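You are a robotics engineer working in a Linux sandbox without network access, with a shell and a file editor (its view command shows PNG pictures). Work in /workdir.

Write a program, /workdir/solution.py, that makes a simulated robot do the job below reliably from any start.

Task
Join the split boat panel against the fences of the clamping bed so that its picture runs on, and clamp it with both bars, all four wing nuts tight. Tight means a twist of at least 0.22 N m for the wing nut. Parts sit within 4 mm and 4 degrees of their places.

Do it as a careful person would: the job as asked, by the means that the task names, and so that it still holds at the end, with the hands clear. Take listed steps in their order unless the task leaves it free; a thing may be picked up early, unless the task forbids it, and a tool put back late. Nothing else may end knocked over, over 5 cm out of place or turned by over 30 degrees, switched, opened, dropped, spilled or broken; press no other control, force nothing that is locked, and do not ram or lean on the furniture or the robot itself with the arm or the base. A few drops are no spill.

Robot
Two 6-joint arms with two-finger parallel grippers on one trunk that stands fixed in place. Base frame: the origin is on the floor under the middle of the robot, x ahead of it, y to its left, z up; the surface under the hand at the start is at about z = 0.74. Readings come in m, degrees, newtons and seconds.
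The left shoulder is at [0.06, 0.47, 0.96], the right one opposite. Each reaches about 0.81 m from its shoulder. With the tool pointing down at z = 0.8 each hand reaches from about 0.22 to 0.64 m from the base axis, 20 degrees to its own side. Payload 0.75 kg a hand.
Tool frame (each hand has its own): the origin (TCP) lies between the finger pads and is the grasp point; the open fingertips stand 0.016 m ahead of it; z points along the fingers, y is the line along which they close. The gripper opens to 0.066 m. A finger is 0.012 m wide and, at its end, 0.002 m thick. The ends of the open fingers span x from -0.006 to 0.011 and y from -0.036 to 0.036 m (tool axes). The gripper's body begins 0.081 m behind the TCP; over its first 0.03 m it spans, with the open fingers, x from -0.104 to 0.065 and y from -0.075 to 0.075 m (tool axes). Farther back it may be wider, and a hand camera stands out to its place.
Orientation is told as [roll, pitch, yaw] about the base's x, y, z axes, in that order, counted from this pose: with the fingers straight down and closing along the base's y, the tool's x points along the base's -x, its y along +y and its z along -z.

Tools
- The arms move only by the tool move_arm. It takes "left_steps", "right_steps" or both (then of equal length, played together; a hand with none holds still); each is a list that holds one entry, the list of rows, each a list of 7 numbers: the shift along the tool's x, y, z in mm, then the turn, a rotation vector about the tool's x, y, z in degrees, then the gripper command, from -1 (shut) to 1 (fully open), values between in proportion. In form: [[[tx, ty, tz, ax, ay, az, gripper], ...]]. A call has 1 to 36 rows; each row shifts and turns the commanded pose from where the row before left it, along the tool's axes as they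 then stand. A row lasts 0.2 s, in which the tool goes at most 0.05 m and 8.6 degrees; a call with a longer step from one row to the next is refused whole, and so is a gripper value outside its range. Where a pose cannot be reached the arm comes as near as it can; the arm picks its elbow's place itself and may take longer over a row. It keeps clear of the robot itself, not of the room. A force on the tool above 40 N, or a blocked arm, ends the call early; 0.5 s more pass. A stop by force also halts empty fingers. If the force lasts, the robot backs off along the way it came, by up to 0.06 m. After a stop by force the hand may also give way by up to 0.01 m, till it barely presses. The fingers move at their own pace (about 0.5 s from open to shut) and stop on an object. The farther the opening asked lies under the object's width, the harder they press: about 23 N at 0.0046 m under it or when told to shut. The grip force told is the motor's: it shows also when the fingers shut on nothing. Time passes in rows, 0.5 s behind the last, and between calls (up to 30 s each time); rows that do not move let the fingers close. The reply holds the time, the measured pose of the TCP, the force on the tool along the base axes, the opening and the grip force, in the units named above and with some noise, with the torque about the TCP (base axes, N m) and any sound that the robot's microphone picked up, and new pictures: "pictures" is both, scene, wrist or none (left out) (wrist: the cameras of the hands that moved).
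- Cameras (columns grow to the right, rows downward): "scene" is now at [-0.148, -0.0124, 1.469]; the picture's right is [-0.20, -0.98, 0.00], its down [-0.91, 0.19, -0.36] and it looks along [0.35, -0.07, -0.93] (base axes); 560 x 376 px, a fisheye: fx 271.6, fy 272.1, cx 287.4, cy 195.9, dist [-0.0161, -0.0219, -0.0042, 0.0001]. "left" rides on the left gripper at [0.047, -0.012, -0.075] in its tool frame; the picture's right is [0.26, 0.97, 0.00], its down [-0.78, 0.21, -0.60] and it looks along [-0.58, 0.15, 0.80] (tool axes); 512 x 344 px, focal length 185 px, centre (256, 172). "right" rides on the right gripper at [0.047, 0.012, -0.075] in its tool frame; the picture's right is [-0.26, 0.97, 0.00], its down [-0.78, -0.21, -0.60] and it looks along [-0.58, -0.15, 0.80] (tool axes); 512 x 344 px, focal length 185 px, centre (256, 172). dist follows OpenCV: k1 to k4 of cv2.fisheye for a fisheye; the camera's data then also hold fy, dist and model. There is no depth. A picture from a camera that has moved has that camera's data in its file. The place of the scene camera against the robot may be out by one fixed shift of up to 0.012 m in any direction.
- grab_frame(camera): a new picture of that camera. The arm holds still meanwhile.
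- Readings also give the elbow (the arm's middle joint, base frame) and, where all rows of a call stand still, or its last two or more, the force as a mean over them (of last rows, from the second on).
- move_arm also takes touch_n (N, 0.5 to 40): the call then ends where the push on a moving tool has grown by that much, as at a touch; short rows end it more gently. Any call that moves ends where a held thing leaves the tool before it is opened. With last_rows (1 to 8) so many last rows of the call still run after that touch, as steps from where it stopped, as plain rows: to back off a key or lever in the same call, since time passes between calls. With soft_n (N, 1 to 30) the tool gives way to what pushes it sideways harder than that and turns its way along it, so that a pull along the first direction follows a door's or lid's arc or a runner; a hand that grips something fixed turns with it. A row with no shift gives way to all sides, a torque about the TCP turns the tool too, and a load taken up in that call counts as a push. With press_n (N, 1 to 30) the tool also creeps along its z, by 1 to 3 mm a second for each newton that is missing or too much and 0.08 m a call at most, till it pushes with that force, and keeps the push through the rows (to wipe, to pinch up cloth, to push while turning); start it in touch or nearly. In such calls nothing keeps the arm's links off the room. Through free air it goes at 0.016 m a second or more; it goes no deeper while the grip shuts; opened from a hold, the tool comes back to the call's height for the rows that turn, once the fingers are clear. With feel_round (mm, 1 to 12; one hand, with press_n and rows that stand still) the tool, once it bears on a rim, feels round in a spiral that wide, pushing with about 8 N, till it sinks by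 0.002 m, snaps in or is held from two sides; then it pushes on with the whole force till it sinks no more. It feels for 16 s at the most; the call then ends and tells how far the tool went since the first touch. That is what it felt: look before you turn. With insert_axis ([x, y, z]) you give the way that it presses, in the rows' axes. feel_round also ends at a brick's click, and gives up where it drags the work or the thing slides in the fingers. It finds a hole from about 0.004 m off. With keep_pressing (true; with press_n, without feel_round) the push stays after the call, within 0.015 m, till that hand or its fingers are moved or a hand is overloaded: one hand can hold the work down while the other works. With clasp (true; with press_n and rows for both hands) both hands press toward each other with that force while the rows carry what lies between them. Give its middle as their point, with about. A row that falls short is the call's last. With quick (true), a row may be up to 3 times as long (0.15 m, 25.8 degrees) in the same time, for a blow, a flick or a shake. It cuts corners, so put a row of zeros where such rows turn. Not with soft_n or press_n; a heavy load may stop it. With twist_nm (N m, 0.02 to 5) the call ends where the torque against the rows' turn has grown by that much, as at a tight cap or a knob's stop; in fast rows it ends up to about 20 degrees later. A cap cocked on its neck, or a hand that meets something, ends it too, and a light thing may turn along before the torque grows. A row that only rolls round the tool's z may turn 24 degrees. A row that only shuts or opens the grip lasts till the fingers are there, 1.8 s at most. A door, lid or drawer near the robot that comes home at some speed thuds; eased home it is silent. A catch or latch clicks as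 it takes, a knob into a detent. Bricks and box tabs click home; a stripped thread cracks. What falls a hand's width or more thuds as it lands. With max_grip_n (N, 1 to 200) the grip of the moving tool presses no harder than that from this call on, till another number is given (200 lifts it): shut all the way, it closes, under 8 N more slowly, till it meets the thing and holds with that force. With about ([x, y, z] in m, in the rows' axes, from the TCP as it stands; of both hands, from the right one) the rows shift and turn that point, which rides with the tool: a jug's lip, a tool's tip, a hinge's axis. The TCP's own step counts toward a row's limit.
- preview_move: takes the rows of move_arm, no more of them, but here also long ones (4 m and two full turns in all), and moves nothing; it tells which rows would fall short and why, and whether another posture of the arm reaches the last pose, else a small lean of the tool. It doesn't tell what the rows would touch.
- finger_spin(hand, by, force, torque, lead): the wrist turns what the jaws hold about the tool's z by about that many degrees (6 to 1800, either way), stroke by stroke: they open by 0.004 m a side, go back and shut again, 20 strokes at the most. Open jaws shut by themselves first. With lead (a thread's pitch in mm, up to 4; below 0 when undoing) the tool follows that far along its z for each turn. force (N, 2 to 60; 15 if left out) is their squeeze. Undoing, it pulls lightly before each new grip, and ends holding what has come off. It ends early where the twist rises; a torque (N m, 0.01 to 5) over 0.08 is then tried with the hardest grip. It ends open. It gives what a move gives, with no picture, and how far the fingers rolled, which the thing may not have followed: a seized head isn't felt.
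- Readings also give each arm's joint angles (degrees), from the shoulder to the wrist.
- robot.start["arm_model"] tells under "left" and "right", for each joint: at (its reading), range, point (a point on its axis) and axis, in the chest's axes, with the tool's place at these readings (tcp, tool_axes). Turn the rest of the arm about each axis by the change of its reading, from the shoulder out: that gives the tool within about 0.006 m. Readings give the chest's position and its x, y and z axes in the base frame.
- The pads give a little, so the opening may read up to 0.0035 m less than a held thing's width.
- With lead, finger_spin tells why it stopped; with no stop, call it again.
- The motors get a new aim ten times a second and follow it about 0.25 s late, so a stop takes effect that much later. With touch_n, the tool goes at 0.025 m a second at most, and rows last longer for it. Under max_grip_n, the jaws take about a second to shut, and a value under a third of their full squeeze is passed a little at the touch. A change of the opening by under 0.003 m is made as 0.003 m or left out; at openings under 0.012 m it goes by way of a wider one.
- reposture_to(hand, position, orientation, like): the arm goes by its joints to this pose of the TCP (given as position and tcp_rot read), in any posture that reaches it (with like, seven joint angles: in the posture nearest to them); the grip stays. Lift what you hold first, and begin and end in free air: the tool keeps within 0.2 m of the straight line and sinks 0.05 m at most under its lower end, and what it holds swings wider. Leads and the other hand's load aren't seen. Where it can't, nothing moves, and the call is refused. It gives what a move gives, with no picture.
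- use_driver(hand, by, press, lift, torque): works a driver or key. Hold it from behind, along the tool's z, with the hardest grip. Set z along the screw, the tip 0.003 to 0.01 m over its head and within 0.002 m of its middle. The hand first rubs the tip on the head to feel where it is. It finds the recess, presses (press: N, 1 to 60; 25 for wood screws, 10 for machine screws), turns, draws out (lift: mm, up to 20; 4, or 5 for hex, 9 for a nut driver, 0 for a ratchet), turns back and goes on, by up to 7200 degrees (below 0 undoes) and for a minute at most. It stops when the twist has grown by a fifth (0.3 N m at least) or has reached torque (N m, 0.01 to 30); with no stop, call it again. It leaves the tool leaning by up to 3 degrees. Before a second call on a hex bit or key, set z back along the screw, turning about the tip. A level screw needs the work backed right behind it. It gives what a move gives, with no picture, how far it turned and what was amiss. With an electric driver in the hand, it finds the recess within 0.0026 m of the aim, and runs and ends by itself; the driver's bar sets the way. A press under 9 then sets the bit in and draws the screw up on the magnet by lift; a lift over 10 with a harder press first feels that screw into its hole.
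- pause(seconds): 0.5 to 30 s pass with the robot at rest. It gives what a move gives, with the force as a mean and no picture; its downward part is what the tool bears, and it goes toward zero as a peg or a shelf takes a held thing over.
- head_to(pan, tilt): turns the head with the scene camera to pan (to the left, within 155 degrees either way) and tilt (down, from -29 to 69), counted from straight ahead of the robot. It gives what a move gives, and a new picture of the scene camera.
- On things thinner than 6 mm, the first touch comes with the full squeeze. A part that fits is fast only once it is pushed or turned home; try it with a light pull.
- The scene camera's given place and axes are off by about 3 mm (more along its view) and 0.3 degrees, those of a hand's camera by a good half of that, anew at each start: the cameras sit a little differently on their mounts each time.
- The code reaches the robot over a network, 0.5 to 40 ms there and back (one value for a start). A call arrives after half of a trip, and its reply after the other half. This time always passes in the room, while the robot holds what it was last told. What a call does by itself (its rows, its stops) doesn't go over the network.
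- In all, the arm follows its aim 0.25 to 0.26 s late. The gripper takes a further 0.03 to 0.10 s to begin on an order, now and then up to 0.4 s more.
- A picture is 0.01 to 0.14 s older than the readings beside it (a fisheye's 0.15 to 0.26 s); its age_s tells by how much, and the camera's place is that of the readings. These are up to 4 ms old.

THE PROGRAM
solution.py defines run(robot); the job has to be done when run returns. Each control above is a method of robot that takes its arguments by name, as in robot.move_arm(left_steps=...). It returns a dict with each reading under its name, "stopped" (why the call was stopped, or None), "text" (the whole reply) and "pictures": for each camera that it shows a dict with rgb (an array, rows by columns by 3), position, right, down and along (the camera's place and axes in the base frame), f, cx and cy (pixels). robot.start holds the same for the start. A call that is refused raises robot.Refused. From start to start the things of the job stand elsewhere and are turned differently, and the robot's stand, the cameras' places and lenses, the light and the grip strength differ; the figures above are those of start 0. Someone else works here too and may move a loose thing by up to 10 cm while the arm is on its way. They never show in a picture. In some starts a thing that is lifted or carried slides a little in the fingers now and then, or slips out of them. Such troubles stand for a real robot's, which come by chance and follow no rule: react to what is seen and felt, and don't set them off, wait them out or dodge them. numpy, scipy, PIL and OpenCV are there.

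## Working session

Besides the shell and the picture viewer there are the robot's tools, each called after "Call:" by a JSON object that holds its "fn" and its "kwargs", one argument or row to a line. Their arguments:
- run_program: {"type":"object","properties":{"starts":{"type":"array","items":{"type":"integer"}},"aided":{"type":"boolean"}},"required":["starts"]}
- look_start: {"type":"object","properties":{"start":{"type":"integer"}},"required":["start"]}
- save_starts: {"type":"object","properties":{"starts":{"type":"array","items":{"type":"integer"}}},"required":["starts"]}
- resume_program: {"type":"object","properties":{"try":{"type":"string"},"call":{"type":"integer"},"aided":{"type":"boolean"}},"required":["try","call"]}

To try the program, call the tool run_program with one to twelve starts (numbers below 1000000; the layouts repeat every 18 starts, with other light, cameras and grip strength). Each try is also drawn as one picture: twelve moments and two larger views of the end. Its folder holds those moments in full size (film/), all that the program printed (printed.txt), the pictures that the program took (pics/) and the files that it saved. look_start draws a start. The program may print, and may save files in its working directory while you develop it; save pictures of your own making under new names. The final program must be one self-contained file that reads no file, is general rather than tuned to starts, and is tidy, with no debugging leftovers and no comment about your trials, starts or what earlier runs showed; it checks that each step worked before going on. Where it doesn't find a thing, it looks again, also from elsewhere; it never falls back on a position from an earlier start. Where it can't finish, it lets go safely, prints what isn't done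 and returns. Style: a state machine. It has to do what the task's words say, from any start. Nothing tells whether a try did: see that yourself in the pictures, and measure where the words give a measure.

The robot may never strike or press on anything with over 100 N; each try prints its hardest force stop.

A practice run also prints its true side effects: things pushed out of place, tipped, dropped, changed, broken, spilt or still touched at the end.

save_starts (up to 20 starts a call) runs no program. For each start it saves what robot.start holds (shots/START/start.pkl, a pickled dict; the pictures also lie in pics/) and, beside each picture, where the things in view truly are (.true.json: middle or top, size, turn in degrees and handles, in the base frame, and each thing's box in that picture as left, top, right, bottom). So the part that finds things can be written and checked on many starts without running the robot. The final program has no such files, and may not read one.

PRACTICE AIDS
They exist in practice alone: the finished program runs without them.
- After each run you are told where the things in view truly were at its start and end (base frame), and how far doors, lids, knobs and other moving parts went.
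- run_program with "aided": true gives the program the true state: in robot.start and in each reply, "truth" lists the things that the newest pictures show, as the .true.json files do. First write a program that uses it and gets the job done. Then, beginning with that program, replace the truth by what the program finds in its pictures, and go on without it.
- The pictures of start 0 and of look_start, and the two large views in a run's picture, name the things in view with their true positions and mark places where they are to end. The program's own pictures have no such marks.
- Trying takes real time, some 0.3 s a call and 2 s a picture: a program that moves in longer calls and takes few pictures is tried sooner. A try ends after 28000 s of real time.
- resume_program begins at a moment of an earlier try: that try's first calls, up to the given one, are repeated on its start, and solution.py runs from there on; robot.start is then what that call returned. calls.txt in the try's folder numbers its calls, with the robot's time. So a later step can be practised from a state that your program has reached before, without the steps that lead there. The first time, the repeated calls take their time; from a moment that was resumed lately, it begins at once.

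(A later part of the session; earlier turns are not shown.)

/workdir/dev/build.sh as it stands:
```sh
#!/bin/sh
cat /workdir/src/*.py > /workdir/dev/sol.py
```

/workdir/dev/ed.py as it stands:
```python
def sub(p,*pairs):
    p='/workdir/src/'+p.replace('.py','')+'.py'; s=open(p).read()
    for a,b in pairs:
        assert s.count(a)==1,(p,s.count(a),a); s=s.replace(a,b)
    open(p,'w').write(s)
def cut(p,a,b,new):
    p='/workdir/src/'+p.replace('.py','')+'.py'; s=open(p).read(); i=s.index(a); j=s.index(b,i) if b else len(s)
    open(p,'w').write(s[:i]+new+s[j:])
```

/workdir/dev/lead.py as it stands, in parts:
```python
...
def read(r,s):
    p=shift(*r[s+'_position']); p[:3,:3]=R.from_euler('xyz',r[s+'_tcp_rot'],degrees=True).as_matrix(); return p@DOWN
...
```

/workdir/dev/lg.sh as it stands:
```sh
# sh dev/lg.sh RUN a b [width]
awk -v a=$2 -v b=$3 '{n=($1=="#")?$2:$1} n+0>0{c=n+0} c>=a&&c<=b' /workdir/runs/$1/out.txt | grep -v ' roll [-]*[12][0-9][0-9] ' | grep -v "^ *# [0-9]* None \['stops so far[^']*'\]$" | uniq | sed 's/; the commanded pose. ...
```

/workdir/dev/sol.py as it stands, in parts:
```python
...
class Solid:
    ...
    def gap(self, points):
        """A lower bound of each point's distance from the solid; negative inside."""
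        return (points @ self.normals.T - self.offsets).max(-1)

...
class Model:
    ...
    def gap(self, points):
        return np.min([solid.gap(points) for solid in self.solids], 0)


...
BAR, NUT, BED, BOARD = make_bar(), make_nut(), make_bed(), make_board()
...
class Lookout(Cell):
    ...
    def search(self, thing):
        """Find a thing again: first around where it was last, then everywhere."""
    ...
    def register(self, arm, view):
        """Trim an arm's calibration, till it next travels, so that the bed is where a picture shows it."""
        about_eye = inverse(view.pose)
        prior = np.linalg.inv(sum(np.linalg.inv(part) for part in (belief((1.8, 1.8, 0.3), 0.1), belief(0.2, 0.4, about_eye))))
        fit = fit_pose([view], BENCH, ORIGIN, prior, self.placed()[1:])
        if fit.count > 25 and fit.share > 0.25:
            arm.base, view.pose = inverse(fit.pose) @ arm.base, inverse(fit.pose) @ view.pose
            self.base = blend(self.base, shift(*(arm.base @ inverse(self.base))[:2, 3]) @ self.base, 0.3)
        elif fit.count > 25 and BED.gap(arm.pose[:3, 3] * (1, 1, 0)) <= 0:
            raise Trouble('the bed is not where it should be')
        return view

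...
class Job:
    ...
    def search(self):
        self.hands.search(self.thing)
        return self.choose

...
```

View /workdir/v/a.png

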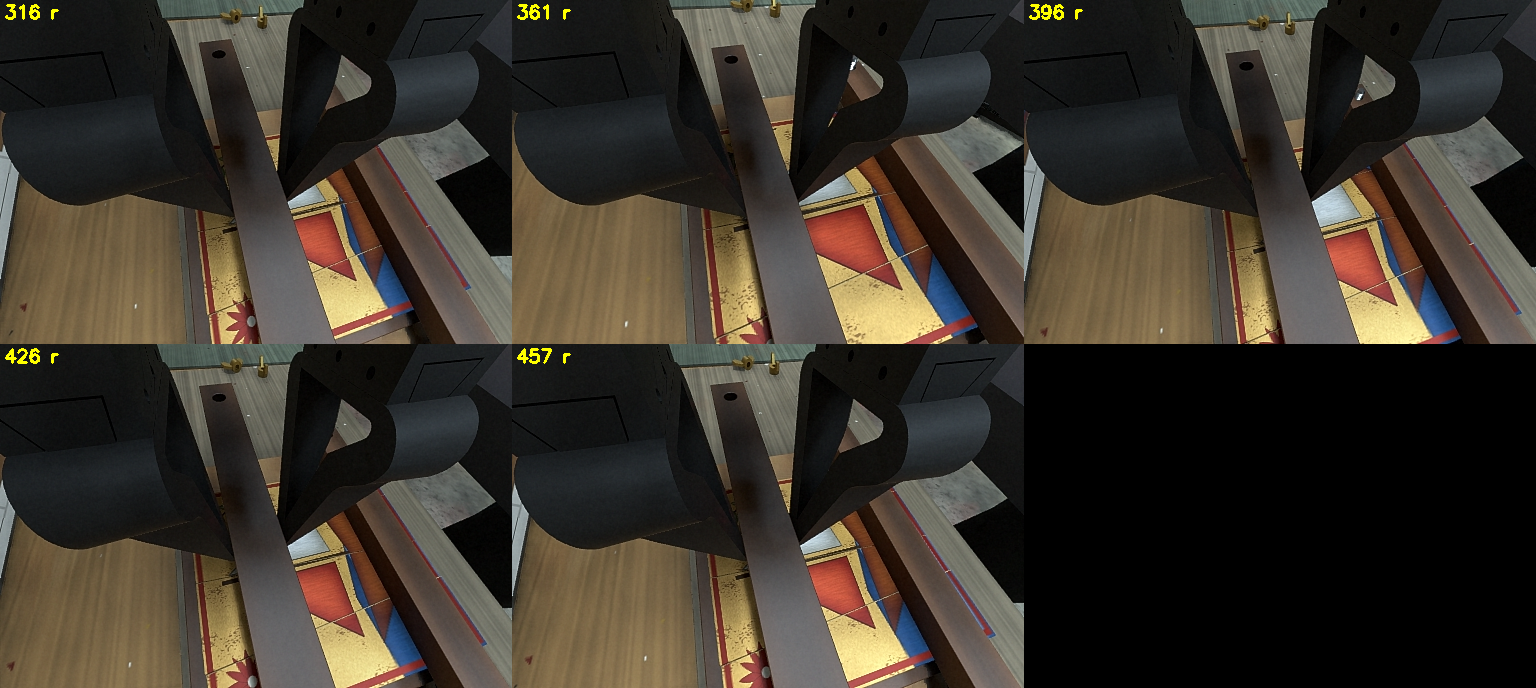

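```bash
cd /workdir; cat > /tmp/al.py <<'E'
import glob,re
for f in sorted(glob.glob('/workdir/runs/0[345]*/out.txt')):
    L=open(f).read().split('\n')
    for i,l in enumerate(L):
        if 'Trouble: the bed is not where' in l:
            nxt=next((x for x in L[i:i+40] if 'bench moved' in x),'')
            print(f.split('/')[-2],' '.join(L[i+1].split()),'|',(re.findall(r'\(.*?\)',nxt) or [''])[0])
import numpy as np
R=[]
for f in sorted(glob.glob('/workdir/runs/04[89]*/out.txt')+glob.glob('/workdir/runs/05*/out.txt')):
    for l in open(f):
        m=re.search(r'register \[(.*?)\] s(\S+) n(\d+)',l)
        if m: R.append((float(m[2]),int(m[3]),np.linalg.norm(np.array(m[1].split(),float)[:2])))
R=np.array(R)
for a,b in ((0,25),(25,50),(50,80),(80,120),(120,200),(200,999)):
    r=R[(R[:,1]>a)&(R[:,1]<=b)]
    if len(r): print(a,b,len(r),np.percentile(r[:,0],[0,2,10,50]).round(2),np.percentile(r[:,2],[50,90,99]).round(1))
E
python3 - < /tmp/al.py
```

```text
031_start58 268 467 recover s0.21 n49 | (-1.9,-3.3,0.2|-0.1/0.0)
031_start58 299 533 recover s0.28 n142 | 
031_start58 643 1123 recover s0.30 n109 | 
031_start58 664 1171 recover s0.34 n120 | 
031_start59 193 348 recover s0.23 n27 | (-7.3,-2.6,-0.5|-0.9/0.1)
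031_start59 657 1124 recover s0.20 n25 | (1.1,0.1,-1.1|0.3/0.1)
031_start63 398 641 recover s0.23 n74 | (2.5,1.2,-1.4|0.9/0.1)
041_start84 1004 1664 recover s0.11 n40 | 
041_start84 1007 1673 recover s0.12 n36 | 
041_start84 1010 1679 recover s0.10 n34 | 
041_start84 1013 1686 recover s0.12 n40 | 
041_start84 1016 1693 recover s0.10 n34 | 
041_start84 1019 1700 recover s0.12 n36 | 
041_start84 1022 1707 recover s0.10 n36 | 
046_start102 703 1242 recover s0.24 n63 | (-0.2,0.4,0.0|0.1/0.2)
046_start102 731 1300 recover s0.23 n59 | (0.1,-0.0,0.0|-0.0/0.2)
046_start96 453 736 recover s0.10 n55 | (-4.6,26.3,0.1|1.4/0.2)
049_start114 375 593 recover s0.23 n46 | (-0.4,-0.0,0.3|0.2/0.1)
054_start158 316 568 recover s0.24 n59 | (-0.3,0.2,-0.0|0.0/0.1)
054_start158 361 634 recover s0.21 n37 | (0.1,-1.1,-0.6|0.2/0.1)
054_start158 396 694 recover s0.22 n43 | (-0.2,-0.2,-0.4|-0.1/0.2)
054_start158 426 746 recover s0.21 n44 | (0.0,0.2,-0.5|0.0/0.2)
054_start158 457 801 recover s0.24 n51 | (0.0,-0.2,-0.5|-0.0/0.2)
0 25 24 [0.01 0.01 0.02 0.1 ] [0.6 1.4 1.9]
25 50 36 [0.19 0.19 0.21 0.41] [0.7 1.6 3.1]
50 80 197 [0.26 0.28 0.33 0.53] [0.5 1.3 3.8]
80 120 377 [0.33 0.37 0.44 0.61] [0.5 1.3 2.9]
120 200 572 [0.27 0.36 0.47 0.64] [0.5 1.5 3. ]
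200 999 1163 [0.35 0.44 0.52 0.68] [0.5 1.2 2.4]
```

```bash
cd /workdir/dev; cat > /tmp/e.py <<'E'
from ed import *
sub('55_keep',
("""        elif fit.count > 25 and BED.gap(""","""        elif fit.count > (25 if fit.share < 0.15 else 80) and BED.gap("""))
E
python3 - < /tmp/e.py; cd ..; sh dev/build.sh; for f in runs/049*/out.txt runs/05[24]*/out.txt; do grep -B2 -A1 "^ *#.*passed its limit" $f | grep -v '^--' | sed 's/; the commanded pose.*//; s/(the readings are.*//; s/the force on the tool passed its limit//; s/  */ /g' | cut -c1-130 | sed "s|^|$(dirname $f | sed 's/.*\///; s/_start/_/') |"; done | head -70
```

```text
049_114  295 480 register [-0.34 0.14 -0.29 -0.06 -0.02 0.05] s0.71 n217
049_114  295 480 grip change [ 0.18 0.04 0.26 0.36 -1.42 0.42] s0.80 n291 w 25.2 (-56.1,0.7,71.1|-89.9/2.1) TRUE (-55,0,70|-90/3) (-155,-1
049_114  # 296 stopped in row 5 (left hand): at 40 N 
049_114  296 482 guide asked (-55.0,0.0,91.0|-90.0/0.0) got (-56.5,0.9,71.7|-90.0/1.2) F [ 2.1 -1.6 -1.7] tw 0.07
052_127  633 1108 guide asked (55.6,-115.4,65.0|135.0/2.4) got (56.6,-114.4,68.4|135.7/2.8) F [-19.8 -16.2 -7.7] tw 0.08
052_127  634 1110 dip from [ 56.63 -114.44 68.41] asked 75.4 got [ 57.02 -112.34 74.36] F [ 16.6 16.1 -10.6] w 17.2
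052_127  # 636 stopped in row 3 (right hand): at 40 N 
052_127 Trouble: the right arm was stopped: stopped in row 3 (right hand): at 40 N 
052_130  383 698 grip change [-0.13 0.16 0.23 -0.04 -0.35 -0.15] s0.75 n107 w 17.5 (-55.5,115.1,74.7|-29.8/0.6) TRUE (-54,114,85|150/2) (8
052_130  387 702 aimed [-0.44 -0.48 -0.12]
052_130  # 388 stopped in row 4 (left hand): at 40 N 
052_130  388 704 dip from [-54.51 113.66 76.15] asked 63.0 got [-55.47 115.47 70.28] F [-0.7 1.4 -1.3] w 17.5
052_133  641 1169 grip change [-0.35 -0.39 0.37 0.28 -1.22 0.46] s0.72 n95 w 17.0 (55.3,114.2,75.4|-135.1/1.1) TRUE (-51,117,72|147/0) (21
052_133  645 1172 aimed [ 0.8 1.5 -1.01]
052_133  # 646 stopped in row 4 (left hand): at 40 N 
052_133  646 1174 dip from [ 57.43 114. 72.68] asked 63.0 got [ 56.34 115.13 67.89] F [-0.4 0.4 -0.3] w 17.0
052_137  238 426 let go (-1.6,-89.6,35.0|-0.2/1.0)
052_137  240 429 push sprig piece [0. 1. 0.] 28.7
052_137  # 241 stopped in row 3 (right hand): at 40 N 
052_137 Trouble: the right arm was held up on its way.
054_158  902 1573 roll 4 -> 81.8 lead 1.1 tw 0.19 [ 54.13 -117.66 70.48] w 23.6
054_158  903 1575 roll 4 -> 85.8 lead 1.0 tw 0.21 [ 53.4 -117.68 70.49] w 23.2
054_158  # 904 stopped in row 2 (right hand): at 40 N 
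054_158  904 1576 roll 4 -> 89.9 lead 0.0 tw -0.02 [ 53.17 -118.45 70.69] w 23.2
```

```bash
cd /workdir; sh dev/lg.sh 054_start158 885 1020 110 | grep -v "settle\|register" | head -90
```

```text
 # 899 stopped in row 24 (right hand): the torque grew by the amount asked
 # 900 stopped in row 2 (right hand): the held thing left the tool
 900 1571 roll 4 -> 74.8 lead 0.0 tw 0.01 [ 54.94 -117.54 70.27] w 23.2
 901 1572 roll 4 -> 78.8 lead 0.0 tw 0.01 [ 53.92 -118.09 70.5 ] w 23.2
 902 1573 roll 4 -> 81.8 lead 1.1 tw 0.19 [ 54.13 -117.66 70.48] w 23.6
 903 1575 roll 4 -> 85.8 lead 1.0 tw 0.21 [ 53.4 -117.68 70.49] w 23.2
 # 904 stopped in row 2 (right hand): the force on the tool passed its limit at 40 N (the readings are from af
 904 1576 roll 4 -> 89.9 lead 0.0 tw -0.02 [ 53.17 -118.45 70.69] w 23.2
 # 905 stopped in row 2 (right hand): the held thing left the tool
 905 1577 roll 4 -> 91.5 lead 0.0 tw -0.08 [ 53.18 -118.2 70.76] w 22.9
 906 1578 roll 4 -> 92.9 lead 2.6 tw 0.49 [ 53.18 -118.11 70.87] w 22.9
 907 1579 roll 4 -> 96.5 lead 3.0 tw 0.56 [ 52.8 -117.7 70.57] w 23.2
 908 1580 roll -42 -> 57.7 lead -0.2 tw -0.00 [ 52.15 -117.83 70.88] w 28.2
 910 1583 roll 42 -> -19.6 lead 2.1 tw 0.28 [ 54.62 -125.46 70.28] w 28.2
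 911 1584 TURNED (55, -115) 11
 914 1592 wings (56.3,115.2,61.8|75.9/1.2) s0.89 lean 0 left TRUE (-59,113,72|-29/0) (59,-113,72|-1/0) (51,117
 # 922 stopped in row 21 (left hand): the torque grew by the amount asked
 # 923 stopped in row 2 (left hand): the held thing left the tool
 923 1613 roll 4 -> 45.1 lead -0.0 tw -0.03 [ 54.43 112.34 73.48] w 22.9
 924 1614 roll 4 -> 48.3 lead 0.8 tw 0.06 [ 55.49 112.84 73.35] w 22.6
 925 1615 roll 4 -> 52.0 lead 1.1 tw 0.16 [ 55.89 113.33 73.15] w 22.9
 926 1616 roll 4 -> 55.5 lead 1.6 tw 0.31 [ 55.67 113.33 72.86] w 23.2
 927 1616 roll 4 -> 59.6 lead 1.5 tw 0.29 [ 55.68 113.55 72.85] w 23.2
 928 1618 roll 4 -> 63.5 lead 1.7 tw 0.29 [ 55.56 113.64 72.86] w 23.2
 929 1618 roll 4 -> 67.5 lead 1.6 tw 0.29 [ 55.58 113.76 72.85] w 23.2
 930 1619 roll 4 -> 71.6 lead 1.5 tw 0.32 [ 56.07 113.93 72.75] w 23.2
 931 1620 roll 4 -> 75.5 lead 1.6 tw 0.30 [ 56.07 114.05 72.75] w 23.2
 932 1621 roll 4 -> 79.6 lead 1.6 tw 0.27 [ 56.15 114.25 72.65] w 23.2
 933 1622 roll 4 -> 83.4 lead 1.7 tw 0.26 [ 56.17 114.36 72.65] w 23.2
 934 1623 roll 4 -> 87.4 lead 1.8 tw 0.25 [ 55.99 114.54 72.75] w 23.2
 935 1624 roll 4 -> 91.7 lead 1.4 tw 0.31 [ 55.97 114.73 72.85] w 23.6
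 936 1625 roll 4 -> 95.6 lead 1.5 tw 0.31 [ 56.08 114.95 72.85] w 23.6
 937 1626 roll 4 -> 99.4 lead 1.7 tw 0.33 [ 56.08 115.05 72.85] w 23.6
 938 1627 roll 4 -> 103.3 lead 1.9 tw 0.31 [ 56.38 115.14 72.84] w 23.6
 939 1628 roll 4 -> 107.6 lead 1.5 tw 0.30 [ 56.49 115.37 72.84] w 23.6
 940 1628 roll 4 -> 111.3 lead 1.8 tw 0.35 [ 56.47 115.45 72.84] w 23.6
 941 1629 roll 4 -> 115.6 lead 1.5 tw 0.34 [ 56.68 115.63 72.84] w 23.6
 942 1630 roll 4 -> 119.2 lead 1.9 tw 0.37 [ 56.78 115.55 72.84] w 23.9
 943 1631 roll 4 -> 123.4 lead 1.7 tw 0.34 [ 56.99 115.65 72.83] w 23.9
 944 1632 roll 4 -> 127.5 lead 1.6 tw 0.33 [ 57.2 115.75 72.93] w 23.9
 945 1633 roll 4 -> 131.1 lead 2.0 tw 0.36 [ 57.32 115.73 72.92] w 23.9
 946 1634 roll 4 -> 135.1 lead 2.1 tw 0.39 [ 57.52 115.92 72.82] w 23.9
 947 1635 roll 4 -> 139.1 lead 2.0 tw 0.37 [ 57.62 116.04 72.92] w 23.9
 # 952 stopped in row 8 (left hand): the torque grew by the amount asked
 955 1645 roll 4 -> -32.5 lead 2.3 tw 0.30 [ 56.84 111.52 69.55] w 24.2
 956 1646 roll 4 -> -28.5 lead 2.2 tw 0.34 [ 56.93 111.4 69.55] w 24.2
 957 1647 roll 4 -> -24.5 lead 2.2 tw 0.34 [ 56.86 111.38 69.54] w 24.2
 958 1648 roll 4 -> -20.4 lead 2.2 tw 0.37 [ 56.45 111.6 69.75] w 24.2
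 959 1649 roll 4 -> -16.3 lead 2.0 tw 0.34 [ 56.32 111.49 69.75] w 24.2
 960 1650 roll 4 -> -12.5 lead 2.3 tw 0.36 [ 56.23 111.71 69.85] w 23.9
 961 1650 roll 4 -> -8.6 lead 2.3 tw 0.38 [ 56.22 111.7 69.86] w 23.9
 962 1652 roll 4 -> -4.5 lead 2.3 tw 0.40 [ 56. 111.82 69.86] w 23.9
 963 1652 roll 4 -> -0.6 lead 2.3 tw 0.44 [ 55.99 111.91 69.76] w 23.9
 964 1653 roll 4 -> 3.6 lead 2.2 tw 0.41 [ 55.79 112.03 69.77] w 23.9
 965 1654 roll 4 -> 7.5 lead 2.2 tw 0.45 [ 55.68 112.23 69.77] w 23.9
 966 1655 roll 4 -> 11.4 lead 2.3 tw 0.37 [ 55.48 112.15 69.57] w 23.9
 967 1656 roll 4 -> 15.8 lead 1.9 tw 0.35 [ 55.48 112.38 69.57] w 23.6
 968 1658 roll 4 -> 19.3 lead 2.4 tw 0.39 [ 55.38 112.48 69.57] w 23.6
 969 1658 roll 4 -> 23.3 lead 2.4 tw 0.40 [ 55.25 112.69 69.58] w 23.6
 970 1659 roll 4 -> 27.4 lead 2.3 tw 0.43 [ 55.15 112.9 69.68] w 23.6
 971 1660 roll 4 -> 31.2 lead 2.5 tw 0.43 [ 55.05 113.12 69.68] w 23.6
 972 1661 roll 4 -> 35.4 lead 2.3 tw 0.48 [ 54.93 113.25 69.69] w 23.6
 973 1662 roll 4 -> 39.4 lead 2.4 tw 0.44 [ 55.22 113.33 69.59] w 23.6
 974 1663 roll 4 -> 43.5 lead 2.2 tw 0.45 [ 55.21 113.63 69.89] w 23.6
 975 1664 roll 4 -> 47.3 lead 2.4 tw 0.49 [ 55.63 113.5 69.88] w 23.6
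 976 1665 roll 4 -> 51.3 lead 2.4 tw 0.45 [ 55.61 113.63 69.88] w 23.6
 977 1666 roll 4 -> 55.3 lead 2.4 tw 0.47 [ 55.73 113.83 69.68] w 23.6
 978 1667 roll 4 -> 59.2 lead 2.5 tw 0.47 [ 55.74 114.03 69.68] w 23.6
 979 1668 roll 4 -> 63.3 lead 2.5 tw 0.48 [ 55.72 114.13 69.58] w 23.6
 980 1668 roll 4 -> 67.2 lead 2.5 tw 0.52 [ 55.84 114.35 69.57] w 23.6
 981 1670 roll -42 -> 27.5 lead 0.2 tw -0.04 [ 57.56 113.5 69.73] w 27.6
 982 1671 TURNED (55, 115) 11
 985 1679 wings (55.8,-114.7,61.5|-3.3/0.9) s0.82 lean 1 right TRUE (-58,113,72|-29/0) (59,-113,72|-1/0) (51,1
 # 991 stopped in row 9 (right hand): the torque grew by the amount asked
 992 1688 roll 4 -> -87.4 lead 4.2 tw 1.10 [ 54.03 -112.98 72.67] w 27.0
 993 1690 roll -42 -> -125.0 lead -0.2 tw 0.01 [ 54.34 -112.21 72.32] w 28.2
 994 1691 TURNED (55, -115) 11
 997 1698 wings (55.6,114.5,60.7|116.0/0.6) s0.86 lean 0 left TRUE (-59,113,72|-29/0) (58,-113,72|-1/0) (51,11
 # 1002 stopped in row 9 (left hand): the torque grew by the amount asked
1002 1708 roll 91 -> 73.6 lead -0.0 tw -0.01 [ 54.05 115.75 67.92] w 27.6
 # 1005 stopped in row 2 (left hand): the held thing left the tool
1005 1712 roll 4 -> 76.8 lead -0.0 tw -0.02 [ 54.86 113.45 70.39] w 23.2
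1006 1713 roll 4 -> 80.3 lead 0.5 tw 0.02 [ 55.06 113.35 70.39] w 23.2
1007 1714 roll 4 -> 84.0 lead 0.8 tw 0.05 [ 55.29 112.91 70.18] w 23.2
1008 1715 roll 4 -> 88.2 lead 0.6 tw -0.01 [ 54.86 112.48 69.99] w 23.2
1009 1717 roll 4 -> 91.4 lead 1.4 tw 0.28 [ 55.05 112.65 69.49] w 23.6
1010 1718 roll 4 -> 94.3 lead 2.5 tw 0.56 [ 55.04 112.67 69.49] w 23.6
1011 1719 roll -42 -> 55.0 lead -0.2 tw -0.04 [ 55.26 113.19 69.29] w 27.6
1012 1720 TURNED (55, 115) 11
```

```bash
cd /workdir; cat src/10_solids.py src/20_things.py | cut -c1-170
```

```text
# -------------------------------------------------------------------------------------- solids

# These mix the three tones of a picture into the channels in which a thing's edges are looked for.
PLAIN_CUES = np.array([[1, 0, 0], [0, 1, 1.8], [0, 0, 1]], np.float32)
SHINY_CUES = np.diag(np.float32([0.5, 0, 1.3]))


def slab(outline, low, high, upper=None):
    """The corners of a body between two levels, from outlines in mm."""
    return [np.c_[shape, np.full(len(shape), z)] * MM
            for shape, z in ((outline, low), (outline if upper is None else upper, high))]


class Solid:
    """A convex body between two rings of corners.  `paint` may colour its two end faces."""

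    def __init__(self, rings, top=(0, 0, 0), side=(0, 0, 0), smooth=False, paint=None):
        self.rings = lower, upper = np.array(rings)
        self.corners = np.r_[lower, upper]
        self.middle = self.corners.mean(0)
        self.radius = np.linalg.norm(self.corners - self.middle, axis=1).max()
        lower_next, upper_next = np.roll(self.rings, -1, 1)
        normals = np.r_[np.cross(upper_next - lower, upper - lower_next),
                        [np.cross(upper, upper_next).sum(0), np.cross(lower_next, lower).sum(0)]]
        self.normals = unit(normals) * np.sign(normals[-2] @ (upper[0] - self.middle))
        self.offsets = (self.corners @ self.normals.T).max(0)
        self.top, self.side, self.paint = np.array(top, float), np.array(side, float), paint
        self.edges, count = [], len(lower)
        for i in range(count):
            j = (i + 1) % count
            self.edges += [(upper[i], upper[j], self.normals[[i, count]], False),
                           (lower[i], lower[j], self.normals[[i, count + 1]], False),
                           (lower[j], upper[j], self.normals[[i, j]], smooth)]

    def hit(self, origin, rays):
        """Distance along each ray (inf where it misses) and the face that it enters by."""
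        slope = rays @ self.normals.T
        reach = (self.offsets - self.normals @ origin) / np.where(slope == 0, 1e-12, slope)
        entry = np.where(slope < 0, reach, 0)
        near = entry.max(1)
        met = (near > 0) & (near < np.where(slope < 0, np.inf, reach).min(1))
        return np.where(met, near, np.inf), entry.argmax(1)

    def gap(self, points):
        """A lower bound of each point's distance from the solid; negative inside."""
        return (points @ self.normals.T - self.offsets).max(-1)

    def skin(self, spacing):
        """Points spread over the surface."""
        def between(a, b):
            return np.linspace(a, b, 2 + int(np.linalg.norm(b - a, axis=-1).max() / spacing))

        lower, upper = self.rings
        loops = [*between(lower, upper), *between(lower, lower.mean(0))[1:], *between(upper, upper.mean(0))[1:]]
        points = np.concatenate([between(a, b) for loop in loops for a, b in zip(loop, np.roll(loop, -1, 0))])
        points = np.r_[self.corners, points]
        return points[np.unique(np.round(points / (0.7 * spacing)), axis=0, return_index=True)[1]]


class Model:
    """A rigid thing: convex solids, and points along its edges and its painted lines.

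    A shiny thing may show brighter or darker than what lies behind it.
    """

    def __init__(self, solids, lines=(), spacing=1.0, mesh=6.0, shiny=False):
        self.solids, self.mesh, self.shiny, self.cues = solids, mesh, shiny, SHINY_CUES if shiny else PLAIN_CUES
        edges = [edge for solid in solids for edge in solid.edges]
        for line, z, normal in lines:
            corners = np.c_[line, np.full(len(line), z)] * MM
            edges += [(a, b, np.array([normal, normal]), False) for a, b in zip(corners, corners[1:])]
        counts = [max(1, round(np.linalg.norm(b - a) / (spacing * MM))) for a, b, _, _ in edges]
        parts = np.concatenate([(np.arange(n) + 0.5) / n for n in counts])[:, None]
        start, end, self.faces, self.smooth = (np.repeat(np.array(c), counts, 0) for c in zip(*edges))
        self.points = start + (end - start) * parts
        self.tangents = unit(end - start)
        self.steps = np.linalg.norm(end - start, axis=1) / np.repeat(counts, counts)
        self.ranks = np.arange(len(parts)) * 0.618034 % 1
        self.corners = np.concatenate([solid.corners for solid in solids])
        self.low, self.high = self.corners.min(0), self.corners.max(0)

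    def skin(self):
        return np.concatenate([solid.skin(self.mesh * MM) for solid in self.solids])

    def gap(self, points):
        return np.min([solid.gap(points) for solid in self.solids], 0)


def clearance(points, placed, enough=30 * MM):
    """How near points come to a list of (model, pose); gaps over `enough` are not told apart."""
    least = enough
    for model, pose in placed:
        local = carry(inverse(pose), points)
        local = local[((local > model.low - least) & (local < model.high + least)).all(1)]
        if len(local):
            least = min(least, model.gap(local).min())
    return least


def cast(placed, origin, rays):
    """Follow unit rays into a list of (model, pose): distance, colour and which one each meets."""
    depth = np.full(len(rays), np.inf)
    colour = np.tile(np.array(TABLE_WOOD, float), (len(rays), 1))
    which = np.full(len(rays), -1)
    for number, (model, pose) in enumerate(placed):
        start, local = carry(inverse(pose), origin), rays @ pose[:3, :3]
        for solid in model.solids:
            toward = solid.middle - start
            least = np.sum(toward ** 2) - solid.radius ** 2
            tried = np.flatnonzero(local @ toward > (np.sqrt(least) if least > 0 else -np.inf))
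            if not len(tried):
                continue
            reach, face = solid.hit(start, local[tried])
            nearer = reach < depth[tried]
            met, reach, face = tried[nearer], reach[nearer], face[nearer]
            depth[met], which[met] = reach, number
            light = np.clip(solid.normals @ pose[2, :3], 0, 1)[face, None]
            colour[met] = solid.side + (solid.top - solid.side) * light
            ends = face >= len(solid.normals) - 2
            if solid.paint and ends.any():
                spots = (start + local[met[ends]] * reach[ends, None]) / MM
                colour[met[ends]] = solid.paint(spots, colour[met[ends]])
    return depth, colour, which


# -------------------------------------------------------------------------------------- things
# The bed's frame lies under its middle, on the work board; x points away from the robot.
# Every loose thing has its frame at its middle, a wing nut at the middle of its bearing face.

TABLE_WOOD, TABLE_GREEN = (146, 107, 64), (78, 82, 69)
BOARD_GREY = (112, 100, 84)
BED_WOOD, BED_SIDE = (180, 132, 85), (85, 58, 32)
DARK_WOOD, DARK_SIDE = (112, 76, 58), (48, 30, 20)
BAR_WOOD, HOLE_BLACK = (110, 89, 82), (22, 15, 12)
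BLOCK_WOOD, BLOCK_SIDE = (185, 155, 105), (90, 72, 45)
STEEL = (105, 88, 72)
BRASS, BRASS_SIDE, BRASS_HOLE = (220, 170, 68), (105, 76, 26), (45, 32, 10)
SKY, SEA, HULL = (192, 147, 77), (86, 122, 156), (158, 90, 63)
SAIL_RED, SAIL_WHITE, LEAF = (187, 71, 50), (195, 190, 178), (120, 122, 62)
BORDER, CUT_FACE = (154, 74, 59), (82, 66, 38)

BOARD_DROP = 12          # the work board's thickness
BED_TOP, FENCE_TOP, STUD_TOP = 20, 27, 69
NEAR, FAR = -55, 55      # the bars' places
STUDS = [(x, y) for x in (NEAR, FAR) for y in (115, -115)]
THICK = 20               # pieces and bars
BAR_WIDTH, BAR_LENGTH, HOLE_RADIUS = 26, 266, 4.8

# The panel as it lies against the fences: the cuts' y at its near and far ends, and its picture.
PIECE_NAMES = ('sun piece', 'red sail piece', 'white sail piece', 'sprig piece')
CUTS = [(84.8, 84.8), (37.3, 51), (5.5, -3.5), (-44, -35.5), (-82, -82)]
PANEL_X = 1.2
PICTURE = [
    (SEA, [(-26, 86), (-21, 45), (-18.5, 35), (-26, 4), (-28, -3), (-33, -52), (-29, -86), (-96, -86), (-96, 86)]),
    (HULL, [(-25, 63), (-25, 43), (-30, 2), (-20, -41), (-15.5, -63), (-50, -38), (-50, 41)]),
    (SAIL_RED, [(-12, 59), (-14.5, 6.5), (59, 6)]),
    (SAIL_WHITE, [(-14.5, -3.5), (71, -3.5), (-5, -55.5)]),
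    (BORDER, box(89.6, 93.3, -80.4, 83)), (BORDER, box(-93.3, -89.6, -80.4, 83)),
    (BORDER, box(-93, 93, 79.3, 83)), (BORDER, box(-93, 93, -80.4, -76.7)),
    (SAIL_RED, ring(68, 63, 12.5)),
    (LEAF, [(86, -40), (86, -52), (44, -76), (36, -70), (38, -62), (68, -43)]),
]


def paint_panel(grain=4):
    """A function that gives the picture's colour at points of the panel."""
    canvas = np.full((200 * grain, 200 * grain, 3), SKY, np.uint8)
    for colour, outline in PICTURE:
        corners = (np.array(outline, float)[:, ::-1] + 100) * grain - 0.5
        cv2.fillPoly(canvas, [np.round(corners * 16).astype(np.int32)], colour, shift=4)
    return lambda x, y: canvas[((x + 100) * grain).astype(int), ((y + 100) * grain).astype(int)]


def make_piece(left, right, picture=paint_panel()):
    """The model of the strip between two cuts, and its place on the bed."""
    middle = (sum(left) + sum(right)) / 4
    outline = np.array([(-95, left[0]), (-95, right[0]), (95, right[1]), (95, left[1])]) - (0, middle)

    def paint(spots, colour):
        return np.where(spots[:, 2:] > 0, picture(spots[:, 0], spots[:, 1] + middle), colour)

    solid = Solid(slab(outline, -THICK / 2, THICK / 2), (165, 135, 80), CUT_FACE, paint=paint)
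    lines = []
    for _, shape in PICTURE[:-2]:
        for a, b in zip(shape, np.roll(shape, -1, 0)):
            line = np.linspace(a, b, 2 + int(np.linalg.norm(b - a))) - (0, middle)
            line = line[solid.gap(np.c_[line, np.zeros(len(line))] * MM) < -2 * MM]
            if len(line) > 1:
                lines.append((line[[0, -1]], THICK / 2, Z))
    return Model([solid], lines), shift(PANEL_X * MM, middle * MM, (BED_TOP + THICK / 2) * MM)


def make_bar():
    def paint(spots, colour):
        return np.where(np.hypot(np.abs(spots[:, :1]) - 115, spots[:, 1:2]) < HOLE_RADIUS, HOLE_BLACK, colour)

    outline = box(-BAR_LENGTH / 2, BAR_LENGTH / 2, -BAR_WIDTH / 2, BAR_WIDTH / 2)
    rims = [(ring(x, 0, HOLE_RADIUS, 24)[np.arange(25) % 24], side * THICK / 2, side * Z)
            for x in (-115, 115) for side in (-1, 1)]
    return Model([Solid(slab(outline, -THICK / 2, THICK / 2), BAR_WOOD, DARK_SIDE, paint=paint)], rims, shiny=True)


def make_nut():
    def paint(spots, colour):
        return np.where(np.hypot(spots[:, :1], spots[:, 1:2]) < 4, BRASS_HOLE, colour)

    wing = np.array([(8, 1.6), (13, 3.2), (21, 12.4), (21, 24), (14, 24), (7.4, 12)])
    solids = [Solid(slab(ring(0, 0, 9.3, 20), 0, 11), BRASS, BRASS_SIDE, smooth=True, paint=paint)]
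    solids += [Solid(carry(turn(0, np.pi / 2), slab(wing * (side, 1), -2.1, 2.1)), BRASS, BRASS_SIDE)
               for side in (-1, 1)]
    rims = [(ring(0, 0, 4, 16)[np.arange(17) % 16], z, normal) for z, normal in ((0, -Z), (11, Z))]
    return Model(solids, rims, spacing=0.5, mesh=4, shiny=True)


def make_bed():
    solids = [Solid(slab(box(-110, 110, -135, 135), 0, BED_TOP), BED_WOOD, BED_SIDE),
              Solid(slab(box(-100, 96.4, 85.2, 97.2), BED_TOP, FENCE_TOP), DARK_WOOD, DARK_SIDE),
              Solid(slab(box(96.4, 108.6, -104.4, 97.2), BED_TOP, FENCE_TOP), DARK_WOOD, DARK_SIDE)]
    solids += [Solid(slab(ring(x, y, 3.9, 12), BED_TOP, STUD_TOP), STEEL, STEEL, smooth=True) for x, y in STUDS]
    return Model(solids, spacing=2)


def make_board():
    solids = [Solid(slab(box(-180, 120, -400, 400), -BOARD_DROP, 0), BOARD_GREY, (55, 48, 40))]
    for x, y in itertools.product((-1, 1), repeat=2):
        solids += [Solid(slab(box(110.5 * x, 121 * x, 111.5 * y, 146.3 * y), 0, 7), BLOCK_WOOD, BLOCK_SIDE),
                   Solid(slab(box(86 * x, 110.5 * x, 135.5 * y, 146.3 * y), 0, 7), BLOCK_WOOD, BLOCK_SIDE)]
    return Model(solids, spacing=2)


def make_finger(side):
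    """A finger in the tool's frame, with the gripper shut."""
    def section(x0, x1, y0, y1):
        return box(x0, x1, y0 * side, y1 * side)

    levels = [(15.5, section(-1, 9, 0, 2)), (-33, section(-21, 16, 4, 23)), (-43, section(-24, 18, 5, 24)),
              (-50, section(-22, 29, 6, 24)), (-58, section(-20, 29, 6, 24)), (-66, section(-18, 22, 7, 24))]
    return Model([Solid(slab(back, low, high, front)) for (high, front), (low, back) in zip(levels, levels[1:])])


def make_palm():
    """The rest of the hand in the tool's frame: rail, the two cameras and the wrist."""
    return Model([Solid(slab(box(-27, 27, -72, 72), -108, -79)),
                  Solid(slab(box(27, 68, -24, 24), -98, -71)),
                  Solid(slab(box(-95, -27, -23, 23), -135, -96, box(-104, -60, -23, 23))),
                  Solid(slab(box(-30, 30, -30, 30), -220, -108))], spacing=50, mesh=12)


def zone(*shape):
    """A plain block for the arms to keep out of."""
    return Model([Solid(slab(*shape))], spacing=500)


PIECES = {name: make_piece(*cuts) for name, cuts in zip(PIECE_NAMES, zip(CUTS, CUTS[1:]))}
BAR, NUT, BED, BOARD = make_bar(), make_nut(), make_bed(), make_board()
BENCH = Model(BED.solids + BOARD.solids, spacing=2)
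FINGERS, PALM = {side: make_finger(side) for side in (-1, 1)}, make_palm()
BAR_SEATS = {x: level(x * MM, 0, (BED_TOP + 1.5 * THICK) * MM, np.pi / 2) for x in (NEAR, FAR)}
NUT_MIDDLE = np.array([0, 0, 9.5]) * MM
FOREARM = Model([Solid(slab(box(-35, 35, -35, 35), 0, 300))], spacing=50, mesh=25)
TABLE = zone(box(-900, 900, -900, 900), -99, -BOARD_DROP)
CARD = zone(box(138, 420, -265, 305), -BOARD_DROP, 260, box(215, 420, -265, 305))     # stands behind the board
CLOTH = zone(box(-100, 130, 452, 710), -BOARD_DROP, 132, box(-55, 75, 495, 630))      # lies to its left
SURROUNDS = Model(CARD.solids + CLOTH.solids, spacing=500)
STUD_ZONES = Model([Solid(slab(ring(x, y, 8, 8), BED_TOP, STUD_TOP + 4)) for x, y in STUDS], spacing=500)
BODY = zone(box(-300, 183, -700, 700), 0, 838)      # the robot's, in its own frame
UNSEEN = zone(box(-260, 220, -520, 520), 0, 75)     # room for parts not yet found
```

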